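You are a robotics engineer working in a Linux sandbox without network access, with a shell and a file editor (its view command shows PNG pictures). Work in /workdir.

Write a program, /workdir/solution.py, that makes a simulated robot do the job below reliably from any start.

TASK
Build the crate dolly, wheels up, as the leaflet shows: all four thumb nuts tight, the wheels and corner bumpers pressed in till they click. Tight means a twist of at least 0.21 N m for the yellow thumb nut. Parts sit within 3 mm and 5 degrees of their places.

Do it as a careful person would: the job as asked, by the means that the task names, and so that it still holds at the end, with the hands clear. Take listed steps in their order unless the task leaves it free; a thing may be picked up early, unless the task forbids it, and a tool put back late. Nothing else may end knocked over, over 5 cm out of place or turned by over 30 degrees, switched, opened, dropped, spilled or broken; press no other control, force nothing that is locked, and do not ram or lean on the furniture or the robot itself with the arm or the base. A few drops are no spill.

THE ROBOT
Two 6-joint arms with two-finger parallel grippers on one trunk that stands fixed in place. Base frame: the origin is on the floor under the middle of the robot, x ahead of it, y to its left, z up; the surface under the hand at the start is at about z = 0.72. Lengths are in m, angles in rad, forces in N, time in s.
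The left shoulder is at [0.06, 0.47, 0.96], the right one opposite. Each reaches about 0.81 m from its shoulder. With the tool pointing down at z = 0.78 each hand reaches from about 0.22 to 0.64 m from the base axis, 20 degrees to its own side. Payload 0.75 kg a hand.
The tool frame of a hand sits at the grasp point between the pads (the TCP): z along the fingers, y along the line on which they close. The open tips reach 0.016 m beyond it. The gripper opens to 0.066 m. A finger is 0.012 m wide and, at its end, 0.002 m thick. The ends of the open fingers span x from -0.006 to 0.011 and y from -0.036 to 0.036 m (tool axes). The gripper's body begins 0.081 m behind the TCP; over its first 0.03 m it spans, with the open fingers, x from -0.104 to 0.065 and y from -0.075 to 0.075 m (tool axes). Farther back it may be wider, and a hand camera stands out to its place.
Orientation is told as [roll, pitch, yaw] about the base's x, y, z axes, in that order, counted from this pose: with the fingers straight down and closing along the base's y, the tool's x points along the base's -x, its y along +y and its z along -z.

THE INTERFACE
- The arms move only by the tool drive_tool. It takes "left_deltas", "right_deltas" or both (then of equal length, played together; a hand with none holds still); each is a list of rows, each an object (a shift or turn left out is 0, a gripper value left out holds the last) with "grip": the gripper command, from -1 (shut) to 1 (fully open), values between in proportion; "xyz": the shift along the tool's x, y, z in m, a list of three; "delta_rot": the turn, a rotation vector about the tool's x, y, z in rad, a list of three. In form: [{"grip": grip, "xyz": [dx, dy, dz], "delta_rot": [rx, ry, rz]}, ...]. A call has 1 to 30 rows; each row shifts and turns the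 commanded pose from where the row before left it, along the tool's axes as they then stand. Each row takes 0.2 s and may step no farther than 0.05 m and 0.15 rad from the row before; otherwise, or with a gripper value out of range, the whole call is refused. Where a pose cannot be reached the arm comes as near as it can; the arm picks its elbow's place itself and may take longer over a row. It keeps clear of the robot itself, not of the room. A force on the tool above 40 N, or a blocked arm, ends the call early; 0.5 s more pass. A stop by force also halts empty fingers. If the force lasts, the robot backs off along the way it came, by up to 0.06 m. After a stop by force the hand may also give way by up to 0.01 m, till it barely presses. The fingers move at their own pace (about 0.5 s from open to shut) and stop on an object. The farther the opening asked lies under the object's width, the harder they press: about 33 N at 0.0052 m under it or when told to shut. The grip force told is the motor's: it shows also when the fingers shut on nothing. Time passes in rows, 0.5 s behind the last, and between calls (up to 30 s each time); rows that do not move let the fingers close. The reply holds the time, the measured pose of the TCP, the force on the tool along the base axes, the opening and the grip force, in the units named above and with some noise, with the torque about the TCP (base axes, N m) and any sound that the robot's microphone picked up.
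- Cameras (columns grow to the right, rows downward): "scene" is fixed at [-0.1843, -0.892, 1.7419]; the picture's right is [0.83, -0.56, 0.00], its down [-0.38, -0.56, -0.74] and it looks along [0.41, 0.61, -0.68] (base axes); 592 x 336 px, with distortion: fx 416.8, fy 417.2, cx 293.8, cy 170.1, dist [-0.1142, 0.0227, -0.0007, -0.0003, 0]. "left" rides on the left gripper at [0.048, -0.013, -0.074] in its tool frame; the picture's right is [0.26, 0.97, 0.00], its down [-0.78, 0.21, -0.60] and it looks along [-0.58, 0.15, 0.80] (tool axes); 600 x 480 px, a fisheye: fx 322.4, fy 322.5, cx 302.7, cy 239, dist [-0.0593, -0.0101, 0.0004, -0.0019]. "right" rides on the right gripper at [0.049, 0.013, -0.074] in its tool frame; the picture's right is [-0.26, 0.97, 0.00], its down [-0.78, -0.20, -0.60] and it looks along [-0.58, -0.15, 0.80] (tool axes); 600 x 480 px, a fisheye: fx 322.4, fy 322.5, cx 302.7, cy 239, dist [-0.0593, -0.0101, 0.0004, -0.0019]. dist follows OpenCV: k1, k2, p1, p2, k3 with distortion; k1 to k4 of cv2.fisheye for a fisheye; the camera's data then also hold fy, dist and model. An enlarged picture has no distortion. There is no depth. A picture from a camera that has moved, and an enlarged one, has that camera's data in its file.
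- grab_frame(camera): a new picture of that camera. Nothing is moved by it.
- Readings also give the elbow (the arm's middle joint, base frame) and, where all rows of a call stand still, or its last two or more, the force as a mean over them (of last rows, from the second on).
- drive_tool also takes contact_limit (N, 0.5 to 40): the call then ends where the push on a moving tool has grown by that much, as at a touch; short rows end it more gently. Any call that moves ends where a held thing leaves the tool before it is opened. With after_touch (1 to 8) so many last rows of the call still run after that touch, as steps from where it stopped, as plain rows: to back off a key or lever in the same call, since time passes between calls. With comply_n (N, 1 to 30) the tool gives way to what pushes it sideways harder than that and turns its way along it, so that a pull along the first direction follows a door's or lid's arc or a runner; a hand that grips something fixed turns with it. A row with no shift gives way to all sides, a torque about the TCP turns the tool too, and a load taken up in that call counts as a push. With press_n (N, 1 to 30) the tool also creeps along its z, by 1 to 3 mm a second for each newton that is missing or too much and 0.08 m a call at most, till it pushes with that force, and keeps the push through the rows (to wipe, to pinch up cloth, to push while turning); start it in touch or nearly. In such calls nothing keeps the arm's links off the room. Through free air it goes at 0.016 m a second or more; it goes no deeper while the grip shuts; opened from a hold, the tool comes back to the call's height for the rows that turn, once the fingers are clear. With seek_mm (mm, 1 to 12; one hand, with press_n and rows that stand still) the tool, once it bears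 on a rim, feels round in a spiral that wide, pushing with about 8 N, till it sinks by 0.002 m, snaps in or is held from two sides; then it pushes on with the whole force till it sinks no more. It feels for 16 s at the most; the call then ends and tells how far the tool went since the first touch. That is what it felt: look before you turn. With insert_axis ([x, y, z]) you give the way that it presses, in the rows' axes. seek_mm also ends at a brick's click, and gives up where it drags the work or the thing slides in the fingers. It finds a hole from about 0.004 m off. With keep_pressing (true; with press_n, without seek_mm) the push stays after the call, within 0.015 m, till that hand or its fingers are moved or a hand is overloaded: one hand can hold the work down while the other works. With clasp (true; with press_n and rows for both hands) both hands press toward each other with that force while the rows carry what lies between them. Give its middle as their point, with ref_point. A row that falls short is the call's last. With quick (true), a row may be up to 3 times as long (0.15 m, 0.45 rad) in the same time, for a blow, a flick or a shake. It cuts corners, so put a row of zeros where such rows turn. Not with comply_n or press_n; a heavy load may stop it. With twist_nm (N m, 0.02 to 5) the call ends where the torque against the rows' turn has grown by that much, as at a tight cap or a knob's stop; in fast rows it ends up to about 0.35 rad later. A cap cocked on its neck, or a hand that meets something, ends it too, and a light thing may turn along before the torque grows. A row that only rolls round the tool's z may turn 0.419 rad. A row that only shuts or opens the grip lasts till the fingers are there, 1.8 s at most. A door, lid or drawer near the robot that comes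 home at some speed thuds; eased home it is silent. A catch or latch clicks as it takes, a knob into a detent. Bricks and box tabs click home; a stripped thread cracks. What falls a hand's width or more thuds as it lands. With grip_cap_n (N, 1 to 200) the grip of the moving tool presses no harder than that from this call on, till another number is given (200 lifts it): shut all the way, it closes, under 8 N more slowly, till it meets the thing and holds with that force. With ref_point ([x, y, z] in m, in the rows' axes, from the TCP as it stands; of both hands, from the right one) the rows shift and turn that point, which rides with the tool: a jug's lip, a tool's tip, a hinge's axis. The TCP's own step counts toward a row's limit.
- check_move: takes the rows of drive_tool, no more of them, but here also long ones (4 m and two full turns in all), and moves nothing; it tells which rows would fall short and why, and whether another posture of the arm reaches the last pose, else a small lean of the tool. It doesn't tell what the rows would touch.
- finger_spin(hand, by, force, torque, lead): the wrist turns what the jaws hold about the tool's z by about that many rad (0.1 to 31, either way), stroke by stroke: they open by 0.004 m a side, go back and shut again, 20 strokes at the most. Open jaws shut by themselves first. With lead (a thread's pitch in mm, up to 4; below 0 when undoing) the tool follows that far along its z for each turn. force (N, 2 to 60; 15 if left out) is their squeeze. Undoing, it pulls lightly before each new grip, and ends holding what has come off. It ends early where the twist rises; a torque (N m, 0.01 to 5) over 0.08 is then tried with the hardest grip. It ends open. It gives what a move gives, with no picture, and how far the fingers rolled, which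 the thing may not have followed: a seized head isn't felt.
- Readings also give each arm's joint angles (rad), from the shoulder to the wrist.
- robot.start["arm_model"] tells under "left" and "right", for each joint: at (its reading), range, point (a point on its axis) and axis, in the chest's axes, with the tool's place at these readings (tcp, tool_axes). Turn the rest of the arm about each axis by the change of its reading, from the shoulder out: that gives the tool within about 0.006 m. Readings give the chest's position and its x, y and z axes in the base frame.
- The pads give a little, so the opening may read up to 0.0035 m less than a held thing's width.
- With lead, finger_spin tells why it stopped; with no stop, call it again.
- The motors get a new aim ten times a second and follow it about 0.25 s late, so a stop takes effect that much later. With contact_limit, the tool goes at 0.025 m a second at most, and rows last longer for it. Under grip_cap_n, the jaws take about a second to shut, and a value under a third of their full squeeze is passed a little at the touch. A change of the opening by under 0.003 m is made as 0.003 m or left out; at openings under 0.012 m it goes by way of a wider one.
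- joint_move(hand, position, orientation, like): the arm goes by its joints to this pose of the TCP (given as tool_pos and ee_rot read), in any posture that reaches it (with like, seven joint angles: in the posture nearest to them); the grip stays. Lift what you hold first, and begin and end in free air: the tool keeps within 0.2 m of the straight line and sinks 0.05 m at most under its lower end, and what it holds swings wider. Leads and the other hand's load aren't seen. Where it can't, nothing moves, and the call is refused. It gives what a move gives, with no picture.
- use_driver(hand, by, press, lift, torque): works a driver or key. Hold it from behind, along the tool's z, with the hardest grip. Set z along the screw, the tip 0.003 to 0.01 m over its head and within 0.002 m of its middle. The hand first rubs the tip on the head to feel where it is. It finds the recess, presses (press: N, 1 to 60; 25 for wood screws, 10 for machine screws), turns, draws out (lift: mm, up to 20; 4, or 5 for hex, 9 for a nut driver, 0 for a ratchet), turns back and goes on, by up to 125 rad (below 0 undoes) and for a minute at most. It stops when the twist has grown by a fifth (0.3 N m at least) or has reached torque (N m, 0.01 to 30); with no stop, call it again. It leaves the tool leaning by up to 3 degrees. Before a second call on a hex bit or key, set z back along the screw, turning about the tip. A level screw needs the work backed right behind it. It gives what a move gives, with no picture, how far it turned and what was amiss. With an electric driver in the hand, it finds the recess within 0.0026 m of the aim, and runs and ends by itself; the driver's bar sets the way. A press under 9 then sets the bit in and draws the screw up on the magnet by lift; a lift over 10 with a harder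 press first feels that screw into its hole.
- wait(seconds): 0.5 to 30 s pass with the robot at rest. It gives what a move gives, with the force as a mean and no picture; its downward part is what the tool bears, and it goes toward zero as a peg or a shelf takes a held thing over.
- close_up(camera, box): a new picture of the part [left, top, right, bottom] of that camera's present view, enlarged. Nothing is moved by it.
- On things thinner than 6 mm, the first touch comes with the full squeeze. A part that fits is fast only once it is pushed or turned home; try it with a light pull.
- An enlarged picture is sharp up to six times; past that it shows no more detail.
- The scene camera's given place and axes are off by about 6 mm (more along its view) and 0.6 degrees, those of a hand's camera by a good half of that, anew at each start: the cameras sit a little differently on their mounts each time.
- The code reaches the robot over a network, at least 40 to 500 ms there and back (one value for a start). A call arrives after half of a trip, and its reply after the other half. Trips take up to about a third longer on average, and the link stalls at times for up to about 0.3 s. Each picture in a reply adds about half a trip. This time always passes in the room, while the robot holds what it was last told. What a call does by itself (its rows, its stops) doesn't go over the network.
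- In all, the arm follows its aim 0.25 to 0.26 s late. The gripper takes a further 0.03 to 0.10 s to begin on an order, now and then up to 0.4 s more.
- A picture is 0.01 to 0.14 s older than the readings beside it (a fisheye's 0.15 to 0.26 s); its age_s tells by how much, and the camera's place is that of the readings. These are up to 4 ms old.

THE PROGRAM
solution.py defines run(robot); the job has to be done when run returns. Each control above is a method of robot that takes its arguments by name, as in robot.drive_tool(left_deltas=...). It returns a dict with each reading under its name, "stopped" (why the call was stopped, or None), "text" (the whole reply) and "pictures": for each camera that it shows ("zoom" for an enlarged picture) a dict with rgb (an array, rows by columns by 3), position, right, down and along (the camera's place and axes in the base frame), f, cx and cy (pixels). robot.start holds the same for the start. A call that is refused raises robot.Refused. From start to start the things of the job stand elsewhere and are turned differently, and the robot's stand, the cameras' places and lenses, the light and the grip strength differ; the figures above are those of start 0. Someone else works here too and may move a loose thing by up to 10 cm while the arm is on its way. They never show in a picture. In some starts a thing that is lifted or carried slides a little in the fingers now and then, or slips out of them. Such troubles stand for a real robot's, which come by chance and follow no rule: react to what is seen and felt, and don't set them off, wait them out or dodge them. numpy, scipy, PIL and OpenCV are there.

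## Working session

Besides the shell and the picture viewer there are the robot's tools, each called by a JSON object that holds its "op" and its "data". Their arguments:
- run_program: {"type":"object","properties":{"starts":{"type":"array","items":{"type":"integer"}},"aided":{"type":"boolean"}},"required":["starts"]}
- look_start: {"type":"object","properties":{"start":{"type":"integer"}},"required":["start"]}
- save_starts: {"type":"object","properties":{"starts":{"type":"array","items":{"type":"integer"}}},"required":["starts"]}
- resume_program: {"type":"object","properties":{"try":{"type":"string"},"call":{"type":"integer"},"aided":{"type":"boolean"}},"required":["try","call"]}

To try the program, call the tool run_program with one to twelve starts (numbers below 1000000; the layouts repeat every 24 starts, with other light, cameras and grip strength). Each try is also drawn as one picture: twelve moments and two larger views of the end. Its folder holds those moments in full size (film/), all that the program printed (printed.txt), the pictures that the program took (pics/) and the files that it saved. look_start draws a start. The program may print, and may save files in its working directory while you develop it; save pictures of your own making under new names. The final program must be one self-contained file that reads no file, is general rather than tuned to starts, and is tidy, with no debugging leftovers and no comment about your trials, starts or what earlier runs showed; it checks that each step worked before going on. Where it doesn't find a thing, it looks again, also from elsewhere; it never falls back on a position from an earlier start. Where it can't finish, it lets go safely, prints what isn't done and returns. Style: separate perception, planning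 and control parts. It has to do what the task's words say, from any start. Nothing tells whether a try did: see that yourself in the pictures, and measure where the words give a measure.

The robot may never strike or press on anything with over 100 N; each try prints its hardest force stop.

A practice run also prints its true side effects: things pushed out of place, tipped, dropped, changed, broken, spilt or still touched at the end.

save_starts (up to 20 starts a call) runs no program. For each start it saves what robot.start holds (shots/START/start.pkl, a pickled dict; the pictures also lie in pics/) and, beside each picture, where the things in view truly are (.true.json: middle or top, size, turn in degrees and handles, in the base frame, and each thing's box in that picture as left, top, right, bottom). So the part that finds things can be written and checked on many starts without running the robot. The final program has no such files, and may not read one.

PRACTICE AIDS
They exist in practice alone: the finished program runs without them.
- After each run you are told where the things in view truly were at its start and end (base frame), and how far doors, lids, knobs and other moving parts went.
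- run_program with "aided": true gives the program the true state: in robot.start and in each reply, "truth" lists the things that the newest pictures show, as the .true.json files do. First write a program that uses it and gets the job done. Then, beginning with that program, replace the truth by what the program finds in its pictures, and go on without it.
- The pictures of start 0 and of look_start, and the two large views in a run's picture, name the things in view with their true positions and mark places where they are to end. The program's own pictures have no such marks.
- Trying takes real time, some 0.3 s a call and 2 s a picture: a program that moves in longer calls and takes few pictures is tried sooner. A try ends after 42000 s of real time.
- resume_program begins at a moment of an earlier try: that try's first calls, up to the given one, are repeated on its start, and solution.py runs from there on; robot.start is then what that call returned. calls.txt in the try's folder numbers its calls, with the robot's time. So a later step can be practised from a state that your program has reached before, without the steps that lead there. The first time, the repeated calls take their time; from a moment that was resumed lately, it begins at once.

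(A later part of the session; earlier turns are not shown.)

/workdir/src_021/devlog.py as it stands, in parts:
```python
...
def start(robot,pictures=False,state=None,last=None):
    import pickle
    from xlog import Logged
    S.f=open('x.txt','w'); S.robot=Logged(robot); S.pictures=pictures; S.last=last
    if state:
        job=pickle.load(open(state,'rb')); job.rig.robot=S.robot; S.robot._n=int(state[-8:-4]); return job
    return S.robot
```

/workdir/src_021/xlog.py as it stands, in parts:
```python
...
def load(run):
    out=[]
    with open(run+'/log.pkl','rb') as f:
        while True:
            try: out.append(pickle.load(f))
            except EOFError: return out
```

```bash
cd /workdir; cat src/p4b_world.py src/p6_sight.py
```

```text
from p0_base import *
from p1b_kit import *
# ======================================================================
# The state of the job: parts, seats, and what carries them
# ======================================================================

KINDS = ("brace", "fork", "nut", "wheel", "bumper")
UNFASTENED = {"brace": 0.0, "fork": 0.0, "nut": 7.5 * MM, "wheel": 1 * MM, "bumper": 1 * MM}
COUNTS = {"brace": 2, "fork": 4, "nut": 4, "wheel": 4, "bumper": 4}


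class Part:
    """A part at a pose on the mat or the deck, or in a hand."""

    def __init__(self, kind, carrier, local, score=0.0):
        self.kind, self.carrier, self.local, self.score = kind, carrier, local, score
        self.seat, self.width, self.regrips = None, 0.0, 0
        self.twists = []


class Seat:
    """A place on the deck for a part; a nut or a wheel goes onto the fork of its host seat."""

    def __init__(self, kind, name, local, host=None):
        self.kind, self.name, self.local, self.host = kind, name, local, host
        self.part, self.done, self.leeway = None, False, 0.0
        self.is_handle = kind == "bumper" and local[0, 3] < 0

    def misfit(self, local):
        """How far a part at this pose on the deck is from the seat: sideways, upwards, and in angle."""
        shift, axes = local[:3, 3] - self.local[:3, 3], self.local[:3, :3].T @ local[:3, :3]
        lean, yaw = angle_between(axes[:, 2], EZ), math.atan2(axes[1, 0], axes[0, 0])
        lean = min(lean, math.pi - lean) if self.kind == "wheel" else lean
        yaw = {"brace": wrapped(yaw, math.pi), "fork": yaw}.get(self.kind, 0)
        return math.hypot(*shift[:2]), shift[2], math.hypot(lean, yaw)

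    def holds(self, local, slack=1.0):
        """Whether a part at this pose is on the seat, if not yet fastened."""
        aside, rise, angle = self.misfit(local)
        return aside < 3 * MM * slack and -3 * MM * slack < rise < UNFASTENED[self.kind] + 2.5 * MM and angle < 0.12 * slack


def make_seats():
    rows = {1: "far", -1: "near"}
    seats = [Seat("brace", rows[sx], pose((sx * ROW, 0, 0))) for sx in rows]
    for sx, sy in CORNERS:
        name = rows[sx] + (" left" if sy > 0 else " right")
        fork = Seat("fork", name, pose((sx * ROW, sy * PIN, BRACE_THICKNESS), about_z((1 - sy) * math.pi / 2)))
        seats += [fork,
                  Seat("nut", name, pose((sx * ROW, sy * STUD, BRACE_THICKNESS + PLATE_THICKNESS)), fork),
                  Seat("wheel", name, fork.local @ pose((0, 0, AXLE_HEIGHT), Z_TO_X), fork),
                  Seat("bumper", name, pose((sx * PEG_X, sy * PEG_Y, 0)))]
    return seats


class World:
    def __init__(self, belief):
        self.belief = belief
        self.parts = []
        self.seats = make_seats()
        self.last_seen = {}
        self.deck_found = True

    @property
    def mat(self):
        return self.belief.frames["mat"]

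    @property
    def deck(self):
        return self.belief.frames["deck"]

    def carrier_frame(self, carrier):
        if carrier in self.belief.frames:
            return self.belief.frames[carrier]
        return self.belief.true_tool(carrier, self.belief.angles[carrier])

    def frame(self, part):
        return self.carrier_frame(part.carrier) @ part.local

    def put(self, part, frame, carrier=None):
        part.carrier = carrier or ("deck" if self.over_deck(frame[:3, 3]) else "mat")
        part.local = inverse(self.carrier_frame(part.carrier)) @ frame

    def forget(self, part):
        self.unseat(part)
        self.parts.remove(part)
        self.last_seen[part.kind] = self.frame(part)[:3, 3]

    def seat(self, part, seat, rise=0.0):
        part.carrier, part.local = "deck", shifted(seat.local, rise * EZ)
        part.seat, seat.part, seat.done = seat, part, seat.kind in ("brace", "fork")

    def unseat(self, part):
        if part.seat:
            part.seat.part, part.seat.done, part.seat = None, False, None

    def missing(self, kind):
        return COUNTS[kind] - sum(part.kind == kind for part in self.parts)

    def loose(self, kind=None):
        return [p for p in self.parts if not p.seat and p.carrier in ("mat", "deck") and kind in (None, p.kind)]

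    def stages(self):
        """The open seats in the leaflet's order; last come the near pegs, by which the deck is moved."""
        stages = [[seat for seat in self.seats if (seat.kind, seat.is_handle, seat.done) == (kind, last, False)]
                  for kind in KINDS for last in (False, True)]
        return [seats for seats in stages if seats]

    def held(self):
        return [part for part in self.parts if part.carrier not in ("mat", "deck")]

    def over_deck(self, points):
        local = carry(inverse(self.deck), points)
        return (np.abs(local[..., :2]) < DECK_HALF).all(-1)

    def over_mat(self, points, margin=0.0):
        return (np.abs(carry(inverse(self.mat), points)[..., :2]) < MAT_HALF + margin).all(-1)

    def ground(self, points):
        """The height of the table, the mat or the deck under these points."""
        flat = np.asarray(points)[..., :2]
        deck, mat = (frame[2, 3] - (flat - frame[:2, 3]) @ frame[:2, 2] / frame[2, 2] for frame in (self.deck, self.mat))
        level = np.concatenate([flat, mat[..., None]], -1)
        return np.where(self.over_deck(level), deck, mat - MAT_THICKNESS * ~self.over_mat(level))

    def body(self, thing, margin=-0.3 * MM, weight=1.0):
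        if thing in ("mat", "deck"):
            return Body(SHAPES[thing], self.belief.frames[thing], margin, weight)
        return Body(SHAPES[thing.kind], self.frame(thing), margin, weight)

    def bodies(self, margin=0.0, without=()):
        return [self.body(thing, margin) for thing in ("deck", *self.parts) if thing not in without]
from p0_base import *
from p1b_kit import *
from p3_view import *
from p4b_world import *
from p5_hand import *
from p7_room import PART_POINTS
# ======================================================================
# Perception: finding the deck and the parts
# ======================================================================

TABLE_LOW, TABLE_HIGH = np.array([0.225, -0.70]), np.array([0.80, 0.64])


def table_grid(cell, low=TABLE_LOW, high=TABLE_HIGH):
    xs, ys = np.meshgrid(np.arange(low[0], high[0], cell), np.arange(low[1], high[1], cell), indexing="ij")
    return np.stack([xs, ys, np.full_like(xs, MAT_TOP)], -1)


def find_deck(views):
    """The pose of the blue rectangle of the deck's size, and how well the views agree with it."""
    cell = 5 * MM
    grid = table_grid(cell, TABLE_LOW - 0.08) + DECK_THICKNESS * EZ
    votes, voters = np.zeros(grid.shape[:2]), np.zeros(grid.shape[:2])
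    for view in views:
        pixels = view.project(grid)
        blue = view.sample(view.colour("blue"), pixels)
        seen = view.sees(grid.reshape(-1, 3)).reshape(blue.shape)
        seen &= (blue > 0.5) | (view.sample(view.tone, pixels).mean(2) > 4.2)
        votes += seen * (2 * blue - 1)
        voters += seen
    votes = (votes / np.maximum(voters, 1)).astype(np.float32)
    around = table_grid(cell, (-0.3, -0.3), (0.3 + cell / 2,) * 2)
    found = []
    for yaw in np.arange(-30, 31, 3) * DEG:
        beyond = (np.abs(around @ about_z(yaw))[..., :2] - DECK_HALF).max(-1)
        pattern = np.where(beyond < 0, 1, np.where(beyond < 0.035, -1, 0)).astype(np.float32)
        match = cv2.filter2D(votes, -1, pattern / np.abs(pattern).sum(), borderType=cv2.BORDER_CONSTANT)
        found.append((match.max(), pose(grid.reshape(-1, 3)[match.argmax()], about_z(yaw))))
    return max(found, key=lambda item: item[0])


def resting(kind, tilts, turns, period=2 * math.pi, axis=EY):
    """Poses of a part that lies on the plane z = 0 with its middle over the origin."""
    points = SHAPES[kind].edges[:, :3]
    middle = (points.min(0) + points.max(0)) / 2
    poses = []
    for tilt in tilts:
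        for yaw in np.arange(turns) * period / turns:
            axes = about_z(yaw) @ turn(axis * tilt * DEG)
            poses.append(pose(np.r_[-(axes @ middle)[:2], -(points @ axes[2]).min()], axes))
    return poses


class Looks:
    """How to find one kind of part: its colour, the size and height of that patch, and the ways it may lie."""

    def __init__(self, colour, size, height, least, reach, blur, shown, level, leaning, fallen):
        self.colour, self.size, self.height, self.least = colour, size, height, least
        self.blur, self.shown = blur, shown
        self.level, self.leaning, self.fallen = level, leaning, fallen
        self.shifts = table_grid(0.9 * blur * MM, (-reach, -reach), (reach + MM,) * 2).reshape(-1, 3) * (1, 1, 0)


LOOKS = {
    "brace": Looks("light", 0.02, 0.014, 0.9, 0.12, 16, 0.45, resting("brace", [0], 24, math.pi), [],
                   resting("brace", [90], 24, math.pi)),
    "fork": Looks("brass", 0.018, 0.012, 0.25, 0.036, 4, 0.38, resting("fork", [0], 36), [],
                  resting("fork", [90, -90], 24) + resting("fork", [147], 24, axis=EX)),
    "nut": Looks("yellow", 0.013, 0.014, 0.3, 0.011, 4, 0.45, resting("nut", [0], 1), resting("nut", [36], 12),
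                 resting("nut", [90], 10) + resting("nut", [180], 1)),
    "wheel": Looks("red", 0.015, 0.027, 0.1, 0.018, 4, 0.45,
                   resting("wheel", [0], 1) + resting("wheel", [90], 12, math.pi), resting("wheel", [30], 10), []),
    "bumper": Looks("dark", 0.016, 0.013, 0.7, 0.011, 4, 0.6, resting("bumper", [0], 1), resting("bumper", [15], 8),
                    resting("bumper", [90], 10) + resting("bumper", [180], 1)),
}


def spreads(along, up, lean, yaw):
    return np.array([along * MM, along * MM, up * MM, lean, lean, yaw])


class Sight:
    """Takes pictures with the hands and keeps the belief and the world up to date with them."""

    SHOWN, GONE = 0.36, 0.2
    RANGE = 0.36

    def __init__(self, rig, world):
        self.rig, self.belief, self.world = rig, rig.belief, world
        self.calibrated = set()
        for side, hand in rig.hands.items():
            view = View(rig.robot.start["pictures"][side])
            hand.given_mount = hand.mount = inverse(read_pose(rig.robot.start, side)) @ view.frame

    def take(self, hand, picture=None):
        view = View(picture or self.rig.robot.grab_frame(camera=hand.side)["pictures"][hand.side])
        hand.note(view.frame @ inverse(hand.given_mount))
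        self.place(hand, view)
        return view

    def place(self, hand, view):
        tool = hand.tool
        view.frame, view.hand = tool @ hand.mount, hand
        view.blockers = finger_bodies(tool, hand.width + 0.5 * MM, 2.5 * MM)

    def calibrate(self, view):
        """Find how the camera sits on its mount from where it shows the fingers."""
        hand = view.hand
        view.frame, view.blockers = hand.mount, []
        fit = fit_bodies(view, finger_bodies(np.eye(4), hand.width, -0.3 * MM), hand.mount[:3, 3],
                         spreads(3, 3, 0.004, 0.004))
        note("calibrate", hand.side, fit.support, fit.twist * 1000)  #D
        if fit.support > self.SHOWN:
            hand.mount = inverse(fit.motion) @ hand.mount
            self.calibrated.add(hand.side)
        self.place(hand, view)

    def anchor(self, view, name, doubt=3):
        """Fit the mat or the deck, and learn from it where it and the hand are."""
        seated = [part for part in self.world.parts if part.seat] if name == "deck" else []
        bodies = [self.world.body(name), *(self.world.body(part, weight=0.4) for part in seated)]
        others = self.world.bodies(2.5 * MM, without=(name, *seated))
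        hand, pivot = view.hand, view.hand.tool[:3, 3]
        fit = fit_bodies(view, bodies, pivot, np.linalg.cholesky(self.belief.spread(hand.side, name, pivot, doubt)), others)
        if fit.count < 40 or fit.support < self.SHOWN:
            note("  anchor", name, "FAILED", fit.support, fit.count) if fit.count >= 40 else None  #D
            return False
        used = self.belief.learn(hand.side, name, fit)  #D
        #R self.belief.learn(hand.side, name, fit)
        note("  anchor", name, fit.support, fit.count, fit.twist * 1000, "doubt %d" % used if used else "")  #D
        self.place(hand, view)
        return True

    def look(self, hand):
        view = self.take(hand)
        if hand.side not in self.calibrated and not hand.load:
            self.calibrate(view)
        view.shows_deck, view.shows_mat = self.anchor(view, "deck"), self.anchor(view, "mat")
        return view

    def look_at_deck(self, hand):
        """A look that must find the deck, even if it has been pushed a little."""
        view = self.look(hand)
        if not view.shows_deck:
            self.belief.loosen("deck", spreads(4, 1, 0.01, 0.03))
            if not self.anchor(view, "deck", doubt=8):
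                self.world.deck_found = False
                raise Trouble("the deck is not where it was")
        return view

    def refit(self, view, part, spread, frame=None):
        """The part's pose near the given or the known one, and the share of its outline that bears it out."""
        frame = self.world.frame(part) if frame is None else frame
        fit = fit_bodies(view, [Body(SHAPES[part.kind], frame)], carry(frame, MIDDLES[part.kind]), spread,
                         self.world.bodies(without=(part,)))
        note("  refit", part.kind, fit.support, fit.count, fit.twist * 1000)  #D
        show(view, part.kind, [Body(SHAPES[part.kind], fit.motion @ frame)], self.world.bodies(without=(part,)))  #D
        return fit.motion @ frame, fit.support * (fit.count > 15)

    def on_level_ground(self, kind, frame):
        points = carry(frame, PART_POINTS[kind])
        return np.ptp(self.world.ground(points)) < 1 * MM and not self.world.over_deck(points).any()

    def levelled(self, kind, frame):
        """The pose, put right if the part lies almost level on level ground."""
        for way in (EZ, -EZ, unit(frame[:3, 2] * (1, 1, 0)))[:3 if kind == "wheel" else 1]:
            if angle_between(frame[:3, 2], way) < 0.1:
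                frame = twisted(frame, np.r_[0, 0, 0, turn_vector(turn_onto(frame[:3, 2], way))], carry(frame, MIDDLES[kind]))
                gap = carry(frame, SHAPES[kind].edges[:, :3])[:, 2].min() - self.world.ground(frame[:3, 3])
                return shifted(frame, -gap * EZ) if abs(gap) < 5 * MM else frame
        return frame

    def locate(self, view, part, within):
        """Refit a loose part that the hand is to take; False if it is not there."""
        frame = self.world.frame(part)
        if self.on_level_ground(part.kind, frame) or part.kind == "brace":
            spread = spreads(within, 0.4 * within + 0.5, 0.01, 0.015 * within)
            frame, support = self.refit(view, part, spread, self.levelled(part.kind, frame))
        else:
            frame, support = self.refit(view, part, spreads(within, 0.5 * within + 0.5, 0.03 * within, 0.015 * within))
        if support < 0.8 * self.SHOWN:
            return False
        self.world.put(part, frame)
        return True

    def locate_load(self, view, within):
        """Refit the part in the hand, which can only have slid or swung between the pads."""
        hand, part = view.hand, view.hand.load
        axes = hand.tool[:3, :3]
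        spread = np.zeros((6, 6))
        spread[:3, :3] = axes * np.array([within, 0.6, within]) * MM
        spread[3:, 3:] = axes * np.array([0.015, 0.025 * within, 0.012])
        spread[:3, 3:] = np.cross(spread[3:, 3:].T, carry(self.world.frame(part), MIDDLES[part.kind]) - hand.tool[:3, 3]).T
        frame, support = self.refit(view, part, spread)
        if support > self.GONE:
            self.world.put(part, frame, hand.side)
        return support > self.GONE

    def share_seen(self, view, kind, frame, others):
        """How much of a part at this pose nothing hides."""
        return view.sees(carry(frame, SHAPES[kind].outline(carry(inverse(frame), view.eye))[0][::5]), others).mean()

    def patches(self, view, kind):
        """Places on the table that stand out in the colour of this kind of part."""
        looks, cell = LOOKS[kind], 4 * MM
        grid = table_grid(cell, np.maximum(TABLE_LOW, view.eye[:2] - 0.36), np.minimum(TABLE_HIGH, view.eye[:2] + 0.36))
        if min(grid.shape[:2]) < 3:
            return []
        grid[..., 2] = self.world.ground(grid) + looks.height
        seen = view.sees(grid.reshape(-1, 3)).reshape(grid.shape[:2]).astype(np.float32)
        colour = view.sample(view.colour(looks.colour), view.project(grid))
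        inner, outer = (cv2.GaussianBlur(colour * seen, (0, 0), size) / (cv2.GaussianBlur(seen, (0, 0), size) + 1e-3)
                        for size in (0.5 * looks.size / cell, 1.8 * looks.size / cell))
        contrast = (inner - outer) * seen
        peaks = (contrast > looks.least) & (contrast >= cv2.dilate(contrast, np.ones((9, 9), np.uint8)))
        peaks &= carry(inverse(self.world.mat), grid)[..., 0] < MAT_HALF[0] + 0.075
        return grid[peaks][np.argsort(-contrast[peaks])]

    def best_pose(self, view, kind, point, rests, others):
        """The best fit of a part that lies near the point in one of these ways."""
        looks, trials = LOOKS[kind], []
        ground = np.r_[point[:2], self.world.ground(point)]
        for rest in rests:
            frame = shifted(rest, ground)
            outline = Outline(view, [Body(SHAPES[kind], frame)], spacing=5.0)
            if len(outline) > 10:
                outline.thin_out(70, np.random.default_rng(0))
                shifts = view.project(outline.points[:, None] + looks.shifts) - outline.pixels[:, None]
                scores = outline.scores(shifts.astype(np.float32), looks.blur)
                trials.append((scores.max(), shifted(frame, looks.shifts[scores.argmax()])))
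        best = (0.0, None)
        for _, frame in sorted(trials, key=lambda trial: -trial[0])[:3]:
            rise, lean = (1.5, 0.03) if self.on_level_ground(kind, frame) else (4, 0.12)
            fit = fit_bodies(view, [Body(SHAPES[kind], frame)], carry(frame, MIDDLES[kind]),
                             spreads(0.8 * looks.blur, rise, lean, 0.1), others, search=kind == "brace")
            score = fit.support * min(1, 1.3 * self.share_seen(view, kind, fit.motion @ frame, others))
            best = max(best, (score, fit.motion @ frame), key=lambda item: item[0])
        return best

    def identify(self, view, kind, point, without, thorough):
        """The score and the pose of a part of this kind near the point."""
        looks = LOOKS[kind]
        others = [body for body in self.world.bodies(without=without) if distance(body.frame[:2, 3], point[:2]) < 0.3]
        best = self.best_pose(view, kind, point, looks.level, others)
        at_edge = self.world.over_mat(point, 0.03) and not self.world.over_mat(point, -0.03)
        for rests, wanted, handicap in ((looks.leaning, at_edge or thorough, 0.03), (looks.fallen, thorough, 0.07)):
            if wanted and 0.1 < best[0] < looks.shown + 0.25:
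                score, frame = self.best_pose(view, kind, point, rests, others)
                best = max(best, (score - handicap, frame), key=lambda item: item[0])
        return best

    def recheck(self, view, part):
        """Refit a loose part that should be in plain view, and forget it if it is not there."""
        frame = self.world.frame(part)
        if distance(frame[:3, 3], view.eye) > 0.8 * self.RANGE or not (view.shows_deck or view.shows_mat):
            return
        share = self.share_seen(view, part.kind, frame, self.world.bodies(without=(part,)))
        if share > 0.75:
            frame, support = self.refit(view, part, spreads(4, 1.5, 0.02, 0.04))
            if support < self.GONE:
                note("FORGET", part.kind, frame[:3, 3] * 1000)  #D
                self.world.forget(part)
            elif support * share > 0.85 * part.score:
                self.world.put(part, frame)
                part.score = max(part.score, support * share)

    def admit(self, kind, score, frame):
        """Add a part that was found, unless a surer one is in that place or there are enough surer ones."""
        world, new = self.world, Body(SHAPES[kind], frame)
        rivals = [part for part in world.parts if part.carrier in ("mat", "deck") and min(
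            new.distance(carry(world.frame(part), CORES[part.kind])).min(),
            world.body(part).distance(carry(frame, CORES[kind])).min()) < 0]
        if any(part.seat or part.score - LOOKS[part.kind].shown > score - LOOKS[kind].shown for part in rivals):
            return
        part = Part(kind, "mat", frame, score)
        world.put(part, frame)
        world.parts = [other for other in world.parts if other not in rivals] + [part]
        note("ADMIT", kind, score, frame[:3, 3] * 1000, "tilt %.0f" % (angle_between(frame[:3, 2], EZ) / DEG))  #D
        for seat in world.seats:
            if part.carrier == "deck" and seat.kind == kind and not seat.part and seat.holds(part.local):
                world.seat(part, seat, max(0, seat.misfit(part.local)[1]) * (kind == "nut"))

    def scan(self, view, kinds=KINDS[1:], thorough=False):
        """Bring the list of loose parts up to date with a view."""
        for part in self.world.loose():
            self.recheck(view, part)
        for kind in kinds:
            for point in self.patches(view, kind):
                unsure = [part for part in self.world.loose() if part.score < LOOKS[part.kind].shown + 0.12]
                known = self.world.bodies(5 * MM, without=(*unsure, "deck"))
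                if kind == "bumper":
                    known.append(Body(SHAPES["fixtures"], self.world.mat, 8 * MM))
                if distance(point, view.eye) < self.RANGE and view.sees(point[None], known)[0]:
                    score, frame = self.identify(view, kind, point, unsure, thorough)
                    if score > LOOKS[kind].shown and frame[0, 3] > TABLE_LOW[0] + 0.01:
                        self.admit(kind, score, frame)

    def place_deck_and_mat(self, pictures):
        """A first guess from the start's pictures: the deck on the mat, and the braces on their blocks."""
        views = [self.take(hand, pictures[side]) for side, hand in self.rig.hands.items()]
        deck = find_deck([*views, View(pictures["scene"])])[1]
        self.belief.place("deck", deck, spreads(15, 0.3, 0.001, 0.04))
        self.belief.place("mat", deck @ inverse(DECK_HOME), spreads(3, 0.3, 0.0005, 0.005))
        self.belief.tie("mat", "deck", (1, 1, 0, 0, 0, 1))
        for side in (1, -1):
            self.world.parts.append(Part("brace", "mat", pose((BLOCK_X, side * BRACE_HOME, BLOCK_HEIGHT)), 0.6))
```

```bash
cd /workdir; cat src/p5_hand.py
```

```text
from p0_base import *
from p2_kin import *
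from p1b_kit import *
from p4_belief import *
# ======================================================================
# Control: the arms
# ======================================================================

SIDES = ("left", "right")


class Trouble(Exception):
    """A step did not go as it should."""


class Stopped(Trouble):
    """The robot ended a move by itself."""


def read_pose(reply, side):
    axes = Rotation.from_euler("xyz", reply[side + "_ee_rot"]).as_matrix() @ DOWN
    return pose(reply[side + "_tool_pos"], axes)


def blend(start, end, share):
    return twisted(start, share * twist_between(start, end))


def line(start, end, step, turn_step=0.1):
    """Poses from behind the start up to the end."""
    twist = twist_between(start, end)
    count = math.ceil(max(np.linalg.norm(twist[:3]) / step, np.linalg.norm(twist[3:]) / turn_step, 1e-6))
    return [twisted(start, twist * (k + 1) / count) for k in range(count)]


class Hand:
    """One arm. Poses are true ones; the commands lead them by the joints' sag and friction."""

    SAG = np.array([[0, -2.5, 0, 0, 1.5, 0], [0, -28, -9, 0, 0, 0]]) * 1e-3
    BAND = np.array([[2, 1.5, 5.5, 2, 2, 1.5], [0, 16.5, 0, 0, 0, 0]]) * 1e-3
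    REVERSAL = 1.2e-3
    STIFFNESS = np.array([43, 265, 227, 10.4, 37, 10.4]) * 1.5

    def __init__(self, rig, side):
        self.rig, self.side = rig, side
        self.chain = rig.belief.chains[side]
        self.command = read_pose(rig.robot.start, side)
        self.way = np.zeros(6)
        self.trim = np.zeros((2, 6))
        self.mount = self.given_mount = None
        self.load, self.held_width, self.parked = None, 0.0, False
        self.read(rig.robot.start)
        self.goal = self.q

    def read(self, reply):
        self.note(read_pose(reply, self.side))
        self.joints = reply[self.side + "_joint angles"]
        self.width = reply[self.side + "_width"]
        self.squeeze = reply[self.side + "_finger_force"]
        self.force = np.array(reply[self.side + "_contact_force"])
        self.torque = np.array(reply[self.side + "_torque"])

    def note(self, reading):
        self.q = self.chain.solve(reading)
        self.rig.belief.follow(self.side, self.q)

    @property
    def tool(self):
        return self.rig.belief.true_tool(self.side, self.q)

    def reading_for(self, tool):
        return self.rig.belief.reading_for(self.side, tool)

    def lead(self, q):
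        loads = self.chain.loads(q)
        sag, band = self.SAG[0] + self.SAG[1] * loads, self.BAND[0] + self.BAND[1] * np.abs(loads)
        share = (self.way + 1) / 2
        return sag + band * self.way + (1 - share) * self.trim[0] + share * self.trim[1]

    def aim(self, q):
        """The command that brings the joints from their last goal to these readings."""
        self.way = np.clip(self.way + (q - self.goal) / self.REVERSAL, -1, 1)
        self.goal = q
        return self.chain.forward(q + self.lead(q))

    def aims(self, tools, force=(0, 0, 0), point=(0, 0, 0)):
        """The commands for these poses, with the joints wound up to press with this force at a point of the tool."""
        commands = []
        for tool in tools:
            q = self.reading_for(tool)
            torques = self.chain.jacobian(q).T @ np.r_[force, np.cross(tool[:3, :3] @ point, force)]
            commands.append(self.aim(q + torques / self.STIFFNESS))
        return commands

    def relaxed(self):
        """The command under which the joints rest where they are, in the middle of their friction."""
        self.goal, self.way = self.q, np.zeros(6)
        return self.aim(self.q)

    def learn_lag(self):
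        """After a move through free air: lead further where a joint fell short, and start from here."""
        short = np.clip(self.goal - self.q, -0.02, 0.02)
        share = (self.way + 1) / 2
        self.trim += short * (0.15 + 0.35 * np.array([1 - share, share]))
        self.trim = np.clip(self.trim, -0.035, 0.035)
        self.goal = self.q

    def restart(self):
        """Tell the robot to stay as it is: after a stop or a shortfall it has changed its command."""
        command = self.relaxed()
        angles = Rotation.from_matrix(command[:3, :3] @ DOWN).as_euler("xyz")
        try:
            self.rig.read(self.rig.robot.joint_move(hand=self.side, position=command[:3, 3].tolist(),
                                                    orientation=angles.tolist(), like=list(self.joints)))
        except self.rig.robot.Refused:
            note("RESTART REFUSED")  #D
            command = self.chain.forward(self.q)
        self.command, self.goal = command, self.q

    def follow(self, tools, still=1, free=True, force=(0, 0, 0), point=(0, 0, 0), quick=False):
        self.rig.drive({self: self.aims(tools, force, point)}, still, quick=quick)
        if free:
            self.learn_lag()

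    def seek(self, way):
        """Let the robot feel for the hole that the load has missed."""
        try:
            self.rig.send({self: [{}] * 3}, press_n=8, seek_mm=3, insert_axis=(way @ self.tool[:3, :3]).tolist())
        except Stopped:
            self.check_load()
        else:
            self.restart()

    def holds_load(self):
        return self.squeeze > 8 and self.width > self.held_width - 4 * MM

    def check_load(self):
        if not self.holds_load():
            raise Trouble(f"the {self.load.kind} has left the hand")

    def move(self, tool, step=0.02, turn_step=0.1, **options):
        start = self.rig.belief.true_tool(self.side, self.goal)
        self.follow(line(start, tool, step, turn_step), **options)

    def miss(self, tool, point=(0, 0, 0)):
        """The twist from where the tool is to this pose, taken at a point that rides with the tool."""
        return twist_between(self.tool @ pose(point), tool @ pose(point))

    def settle(self, tool, within=0.7 * MM, turn_within=0.012, tries=5, point=(0, 0, 0), weights=(1, 1, 1)):
        """Correct the pose in free air till it is near enough."""
        far_off = 0
        for attempt in range(tries + 1):
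            miss = self.miss(tool, point)
            if np.linalg.norm(miss[:3] * weights) < within and np.linalg.norm(miss[3:]) < turn_within:
                return
            far_off = (far_off + 1) * (np.linalg.norm(miss[:3]) > 5 * MM + within)
            if far_off == 3:
                self.trim *= 0
                raise Trouble("something is in the way of the hand")
            if attempt < tries:
                self.follow([tool])

    def grip(self, width):
        if width == 0 or abs(width - self.width) > 2 * MM:
            self.rig.drive({self: []}, 0, width)

    def release(self, width):
        """Stop pushing and twisting, then open the jaws."""
        self.rig.drive({self: [self.relaxed()]}, 1, width)


class Rig:
    """The robot with both arms."""

    ROWS = 30

    def __init__(self, robot):
        self.robot = robot
        chest = np.array(robot.start["chest position"])
        self.belief = Belief({side: Chain(chest + robot.start["arm_model"][side]["point"][1]) for side in SIDES})
        self.hands = {side: Hand(self, side) for side in SIDES}
        self.clicks = 0

    def read(self, reply):
        for hand in self.hands.values():
            hand.read(reply)
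        self.clicks += any(sound in str(reply.get("heard")) for sound in ("snap", "click"))

    def send(self, rows, **options):
        try:
            reply = self.robot.drive_tool(**{hand.side + "_deltas": steps for hand, steps in rows.items()}, **options)
        except self.robot.Refused as refusal:
            for hand in rows:
                hand.restart()
            raise Trouble(f"the move was refused: {refusal}")
        self.read(reply)
        if reply["stopped"] or "out of reach" in reply["text"]:
            note("STOP", [line for line in reply["text"].split("\n") if "out of reach" in line or line.startswith("stopped")])  #D
            fell_short = max(np.abs(hand.goal - hand.q).max() for hand in rows) > 0.08
            for hand in rows:
                hand.restart()
            if reply["stopped"] or fell_short:
                raise Stopped(reply["stopped"] or "the arm cannot go there")

    def drive(self, commands, still=1, width=None, quick=False):
        """Take the hands through lists of commanded poses of equal length, rest, and then set the jaws."""
        rows = {hand: [] for hand in commands}
        for targets in zip(*commands.values()):
            count = max(len(line(hand.command, target, 0.045, 0.44 if quick else 0.14))
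                        for hand, target in zip(commands, targets))
            for hand, target in zip(commands, targets):
                start = hand.command
                for k in range(count):
                    after = blend(start, target, (k + 1) / count)
                    step = inverse(hand.command) @ after
                    rows[hand].append({"xyz": step[:3, 3].tolist(), "delta_rot": turn_vector(step).tolist()})
                    hand.command = after
        last = [{}] * still + ([] if width is None else [{"grip": float(min(2 * width / FULL_WIDTH - 1, 1))}])
        rows = {hand: steps + last for hand, steps in rows.items()}
        for first in range(0, len(next(iter(rows.values()))), self.ROWS):
            self.send({hand: steps[first:first + self.ROWS] for hand, steps in rows.items()}, quick=quick)
```

```bash
cd /workdir; awk '$1>=440 && $1<=475' runs/021_start49/x.txt | grep -v "anchor mat" | cut -c1-190; echo; awk '$1>=345 && $1<=375' runs/021_start55/x.txt | grep -v "anchor mat" | cut -c1-190
```

```text
445   lined up [ 0.5 -0.4  0.3 -1.2 -1.1  4.8]
446   lower 4.50 lag 2.62 [-7.3  7.  10.8]
447   anchor deck 0.57 1024 [ 0.5 -0.3 -0.2  1.8  0.4 -2.2] 
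447   refit nut 0.66 69 [-0.4  0.3  0.2 12.1 15.6 -0.7]
447   down [ 1.1  7.7 20.7] [-7.3  7.  10.8]
450   anchor deck 0.64 1086 [-0.4 -0.2 -0.2  1.3 -3.4  0.8] 
450   refit nut 0.70 85 [-0.7 -0.3  0.3  0.9  3.4  0.2]
450   verify nut far left [0.8 7.8 3.5]
450 CHECKPOINT t=753 cpu=58
450 STEP fasten left nut far left cost 1.3
451 go left 27 [465.5  41.9 828.5] lean 2 q [ -8.   10.5   6.1  -0.3  14.9 -27.6] miss [0.6 0.3 0.  0.4 3.  3.4]
452   anchor deck 0.68 1235 [-1.1 -1.9 -0.9 -2.5 -5.3  2.4] 
452   refit nut 0.76 85 [-0.4 -0.2  0.8  0.2 -1.3  0.2]
452   verify nut far left [0.4 8.3 1.3]
454   anchor deck 0.66 1198 [-0.6 -0.6 -0.1 -0.3 -1.3 -0.3] 
454   refit nut 0.69 93 [-0.3 -0.2 -0.  -2.7 -7.1 -0.3]
454   verify nut far left [0.3 8.2 7.6]
459   on nut 28.50 [ 0.1  0.3 -3.1  3.7  3.7 -3.2]
460   free 2.70 [ -2.7   0.6  -1.4   7.5  14.6 -13.8] [ 13.  -13.   -5.5] 0.06
465   anchor deck 0.64 1215 [-0.3 -1.7 -0.8 -1.2 -2.   0. ] 
465   refit nut 0.61 109 [-0.2 -0.3 -0.7 -5.9 -3.2  0.6]
465   verify nut far left [0.4 7.5 6.8]
468   on nut 28.80 [-0.4 -0.5 -0.5 -3.6 -1.3 -0.2]
469 STOP ['left hand out of reach, approached as far as the arm can: row 5 (row 5: joint 2 at its end (1 is at the shoulder); short by 0.003 m and 0.07 rad)']
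471 TROUBLE the arm cannot go there
471 CHECKPOINT t=787 cpu=59
471 STEP fasten left nut far left cost 2.3
472 go left 20 [464.8  40.9 828.2] lean 2 q [ -8.   10.6   6.   -0.3  14.9 -27.6] miss [ 0.1  0.  -0.6  1.1 -0.2  1.3]
473   anchor deck 0.69 1219 [-0.1 -0.8 -0.4 -1.5 -1.   2.5] 
473   refit nut 0.76 77 [-0.4 -0.1 -0.6 -0.   0.   0.2]
473   verify nut far left [0.3 6.9 0.1]
475   anchor deck 0.66 1240 [-0.5 -0.4 -0.  -0.6 -0.4  0.2] 
475   refit nut 0.70 97 [-0.2 -0.3  0.2 -1.9 -3.   0.5]
475   verify nut far left [0.4 7.1 3.6]

345   anchor deck 0.55 1114 [-0.3  0.2  0.1 -1.  -1.1 -0.5] 
345   refit nut 0.65 78 [ 0.  -0.   0.  -0.8  0.2  0. ]
349   lined up [ 0.4  0.1 -0.6  1.2  0.2  0.8]
350   lower 4.50 lag 8.64 [-4.3 -5.1 11.5]
351 STOP ['stopped in row 3 (right hand): it sank and bears again, or is held from two sides; the commanded pose is now the measured one']
352   SEEK 1.35 [1.5 0.3] [-2.1 -1.8 -3.1]
353   anchor deck 0.51 1042 [-0.9  0.4 -0.4 -2.5  1.5 -1.2] 
353   refit nut 0.62 73 [ 0.5 -0.1 -0.5  3.7 -1.4  0.3]
353   down [ 2.1  5.3 12.9] [-2.1 -1.8 -3.1]
356   anchor deck 0.59 1201 [-0.  -0.5  0.4  2.5  2.6  0.6] 
356   refit nut 0.62 92 [-0.5 -0.2  0.2  3.2 -9.7  0.2]
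356   verify nut far right [ 0.4  7.6 10.2]
356 CHECKPOINT t=568 cpu=47
356 STEP fasten right nut far right cost 1.1
358 go right 32 [468.3 -51.  829.2] lean 1 q [  8.   10.4   6.3   0.   15.2 -26.8] miss [ 1.4 -1.8 -3.4 -3.1 -0.2  1.5]
360   anchor deck 0.62 1722 [  0.6   1.9   0.2   1.  -12.6   0.2] 
360   refit nut 0.78 79 [ 0.1  0.1  0.6  1.1 -1.   0.6]
360   verify nut far right [0.1 8.1 1.5]
362   anchor deck 0.60 1690 [ 0.3  0.  -0.1 -0.2  0.1  0.2] 
362   refit nut 0.49 97 [-0.3  0.1 -0.6 -1.6 -2.3  0.3]
362   verify nut far right [0.3 7.5 2.8]
369   on nut 28.40 [-1.7  0.4 -2.3  0.5  1.6 -1.9]
370 STOP ['right hand out of reach, approached as far as the arm can: row 7 (row 7: joint 2 at its end (1 is at the shoulder); short by 0.003 m and 0.314 rad)']
372 TROUBLE the arm cannot go there
372 CHECKPOINT t=593 cpu=48
372 STEP fasten right nut far right cost 2.1
373 go right 25 [468.  -50.2 829.1] lean 1 q [  8.   10.4   6.3  -0.1  15.1 -26.9] miss [-1.1 -0.7 -2.2 -1.   6.2 -0.8]
374   anchor deck 0.61 1712 [ 3.1  2.6  0.2  2.8 -8.4 14.8] doubt 2
374   refit nut 0.80 79 [ 0.   0.1  0.3  2.9 -0.4 -0.3]
374   verify nut far right [0.1 7.8 2.9]
```

```bash
cd /workdir; cat src/p2_kin.py | sed -n 1,82p; cat tmp/calls.py; python3 - <<'E'
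import pickle
s=pickle.load(open('shots/0/start.pkl','rb'))
print(s['arm_model']['left']['range'], s['arm_model']['left']['at'])
E
grep -h STOP runs/021_start*/x.txt | grep "out of reach" | cut -c1-220 | sed 's/^[0-9]* //' | awk '{print}' | head -60
```

```text
from p0_base import *
# ======================================================================
# Kinematics of one arm
# ======================================================================

DOWN = np.diag([-1.0, 1.0, -1.0])


def about_y(angle):
    c, s = math.cos(angle), math.sin(angle)
    return np.array([[c, 0, s], [0, 1, 0], [-s, 0, c]])


def about_z(angle):
    c, s = math.cos(angle), math.sin(angle)
    return np.array([[c, -s, 0], [s, c, 0], [0, 0, 1]])


class Chain:
    """Waist, shoulder, elbow and a three-joint wrist."""

    UPPER, FORE, HAND, CRANK = 0.3059, 0.3000, 0.1997, 0.1974
    LOW = np.array([-3.0, -1.75, 0.25, -3.0, 0.2, -3.0])
    HIGH = np.array([3.0, 1.22, 3.0, 3.0, 2.17, 3.0])

    def __init__(self, shoulder):
        self.shoulder = np.array(shoulder, float)

    def links(self, q):
        """The tool's pose, and a point on each joint's axis with that axis."""
        waist = about_z(q[0])
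        fore = waist @ about_y(q[1] + q[2])
        rolled = fore @ about_z(q[3])
        tool = rolled @ about_y(q[4]) @ about_z(q[5])
        elbow = self.shoulder + self.UPPER * (waist @ about_y(q[1] + self.CRANK))[:, 2]
        wrist = elbow + self.FORE * fore[:, 2]
        points = np.array([self.shoulder, self.shoulder, elbow, wrist, wrist, wrist])
        axes = np.array([EZ, waist[:, 1], waist[:, 1], fore[:, 2], rolled[:, 1], tool[:, 2]])
        return pose(wrist + self.HAND * tool[:, 2], tool), points, axes

    def forward(self, q):
        return self.links(q)[0]

    def jacobian(self, q):
        tool, points, axes = self.links(q)
        return np.vstack([np.cross(axes, tool[:3, 3] - points).T, axes.T])

    def loads(self, q):
        """Each joint's load from the weight of the arm, as a share of what it bears held out level."""
        tool, points, axes = self.links(q)
        hand = points[3] + 0.1 * tool[:3, 2]
        moments = np.zeros((6, 3))
        moments[1:5] = hand - points[1:5]
        moments[1:3] += 0.8 * ((points[2] + points[3]) / 2 - points[1:3])
        moments[1] += 0.8 * 0.7 * (points[2] - points[1])
        return (np.cross(moments, -EZ) * axes).sum(1) / (1, 1.24, 0.52, 0.1, 0.1, 1)

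    def wrist(self, tools):
        return tools[..., :3, 3] - self.HAND * tools[..., :3, 2] - self.shoulder

    def stretch(self, tools):
        """How far the wrist is from the shoulder."""
        return np.linalg.norm(self.wrist(tools), axis=-1)

    def solve(self, tools):
        """The joint angles for a pose or an array of poses, elbow up; out of reach, those of the straight arm."""
        x, y, z = np.moveaxis(self.wrist(tools), -1, 0)
        bend = (x * x + y * y + z * z - self.UPPER ** 2 - self.FORE ** 2) / (2 * self.UPPER * self.FORE)
        bend = np.arccos(np.clip(bend, -1, 1))
        lift = np.arctan2(np.hypot(x, y), z) - np.arctan2(
            self.FORE * np.sin(bend), self.UPPER + self.FORE * np.cos(bend))
        waist = np.arctan2(y, x)
        c, s, cw, sw = np.cos(lift + bend), np.sin(lift + bend), np.cos(waist), np.sin(waist)
        fore = np.stack([cw * c, sw * c, -s, -sw, cw, 0 * c, cw * s, sw * s, c], -1)
        rest = fore.reshape(*np.shape(x), 3, 3) @ tools[..., :3, :3]
        return np.stack([waist, lift - self.CRANK, bend + self.CRANK,
                         np.arctan2(rest[..., 1, 2], rest[..., 0, 2]),
                         np.arccos(np.clip(rest[..., 2, 2], -1, 1)),
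                         np.arctan2(rest[..., 2, 1], -rest[..., 2, 0])], -1)

    def allows(self, q, margin=0.0):
        return np.all((q > self.LOW + margin) & (q < self.HIGH - margin), axis=-1)
import sys; sys.path.insert(0,'/workdir/src')
from xlog import load
import numpy as np
np.set_printoptions(precision=1,suppress=True,linewidth=220)
run,side,a,b=sys.argv[1],sys.argv[2],int(sys.argv[3]),int(sys.argv[4])
for n,name,kw,r,t in load('/workdir/runs/'+run):
    if a<=n<=b:
        if name=='grab_frame': print(n,'pic'); continue
        rows=kw.get(side+'_deltas') or []
        sh=np.sum([x.get('xyz',[0,0,0]) for x in rows],0)*1000 if rows else ''; ro=np.sum([x.get('delta_rot',[0,0,0]) for x in rows],0)*1000 if rows else ''
        g=[round(x['grip'],2) for x in rows if 'grip' in x]
        print(n,name[:5],'t%.1f'%r['time'],len(rows),g or '',sh,ro,{k:v for k,v in kw.items() if k in('seek_mm','press_n')} or '','| p',np.array(r[side+'_tool_pos'])*1000,'F',np.array(r[side+'_contact_force']),'Mz %.2f'%r[side+'_torque'][2],'w %.1f'%(r[side+'_width']*1000),'q6 %.3f'%r[side+'_joint angles'][5],(r.get('stopped') or '')[:60],r.get('heard') or '')
[[-3.05433, 3.05433], [-1.81514, 1.22173], [0.0, 0.0], [0.03491, 3.10669], [-3.05433, 3.05433], [-1.8326, 2.19911], [-3.05433, 3.05433]] [0.9444, 0.46077, 0.0, 1.14302, 0.0014, 1.55352, 0.94038]
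STOP ['left hand out of reach, approached as far as the arm can: row 5 (row 5: joint 2 at its end (1 is at the shoulder); short by 0.003 m and 0.07 rad)']
STOP ['left hand out of reach, approached as far as the arm can: row 5 (row 5: joint 2 at its end (1 is at the shoulder); short by 0.003 m and 0.07 rad)']
STOP ['left hand out of reach, approached as far as the arm can: row 6 (row 6: joint 2 at its end (1 is at the shoulder); short by 0.003 m and 0.314 rad)']
STOP ['left hand out of reach, approached as far as the arm can: row 6 (row 6: joint 2 at its end (1 is at the shoulder); short by 0.002 m and 0.314 rad)']
STOP ['left hand out of reach, approached as far as the arm can: row 5 (row 5: joint 2 at its end (1 is at the shoulder); short by 0.003 m and 0.07 rad)']
STOP ['left hand out of reach, approached as far as the arm can: row 5 (row 5: joint 2 at its end (1 is at the shoulder); short by 0.003 m and 0.07 rad)']
STOP ['left hand out of reach, approached as far as the arm can: row 6 (row 6: joint 2 at its end (1 is at the shoulder); short by 0.003 m and 0.384 rad)']
STOP ['left hand out of reach, approached as far as the arm can: row 5 (row 5: joint 2 at its end (1 is at the shoulder); short by 0.003 m and 0.07 rad)']
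STOP ['left hand out of reach, approached as far as the arm can: row 5 (row 5: joint 2 at its end (1 is at the shoulder); short by 0.003 m and 0.07 rad)']
STOP ['left hand out of reach, approached as far as the arm can: row 1 (row 1: joint 2 at its end (1 is at the shoulder); short by 0.004 m and 0.017 rad)']
STOP ['right hand out of reach, approached as far as the arm can: row 7 (row 7: joint 2 at its end (1 is at the shoulder); short by 0.003 m and 0.314 rad)']
STOP ['right hand out of reach, approached as far as the arm can: row 6 (row 6: joint 2 at its end (1 is at the shoulder); short by 0.003 m and 0.262 rad)']
STOP ['right hand out of reach, approached as far as the arm can: row 5 (row 5: joint 2 at its end (1 is at the shoulder); short by 0.004 m and 0.262 rad)']
STOP ['right hand out of reach, approached as far as the arm can: row 4 (row 4: joint 2 at its end (1 is at the shoulder); short by 0.003 m and 0.122 rad)']
STOP ['right hand out of reach, approached as far as the arm can: row 7 (row 7: joint 2 at its end (1 is at the shoulder); short by 0.003 m and 0.384 rad)']
STOP ['right hand out of reach, approached as far as the arm can: row 5 (row 5: joint 2 at its end (1 is at the shoulder); short by 0.003 m and 0.07 rad)']
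STOP ['right hand out of reach, approached as far as the arm can: row 5 (row 5: joint 2 at its end (1 is at the shoulder); short by 0.003 m and 0.07 rad)']
STOP ['right hand out of reach, approached as far as the arm can: row 5 (row 5: joint 2 at its end (1 is at the shoulder); short by 0.003 m and 0.192 rad)']
STOP ['right hand out of reach, approached as far as the arm can: row 5 (row 5: joint 2 at its end (1 is at the shoulder); short by 0.002 m and 0.192 rad)']
```

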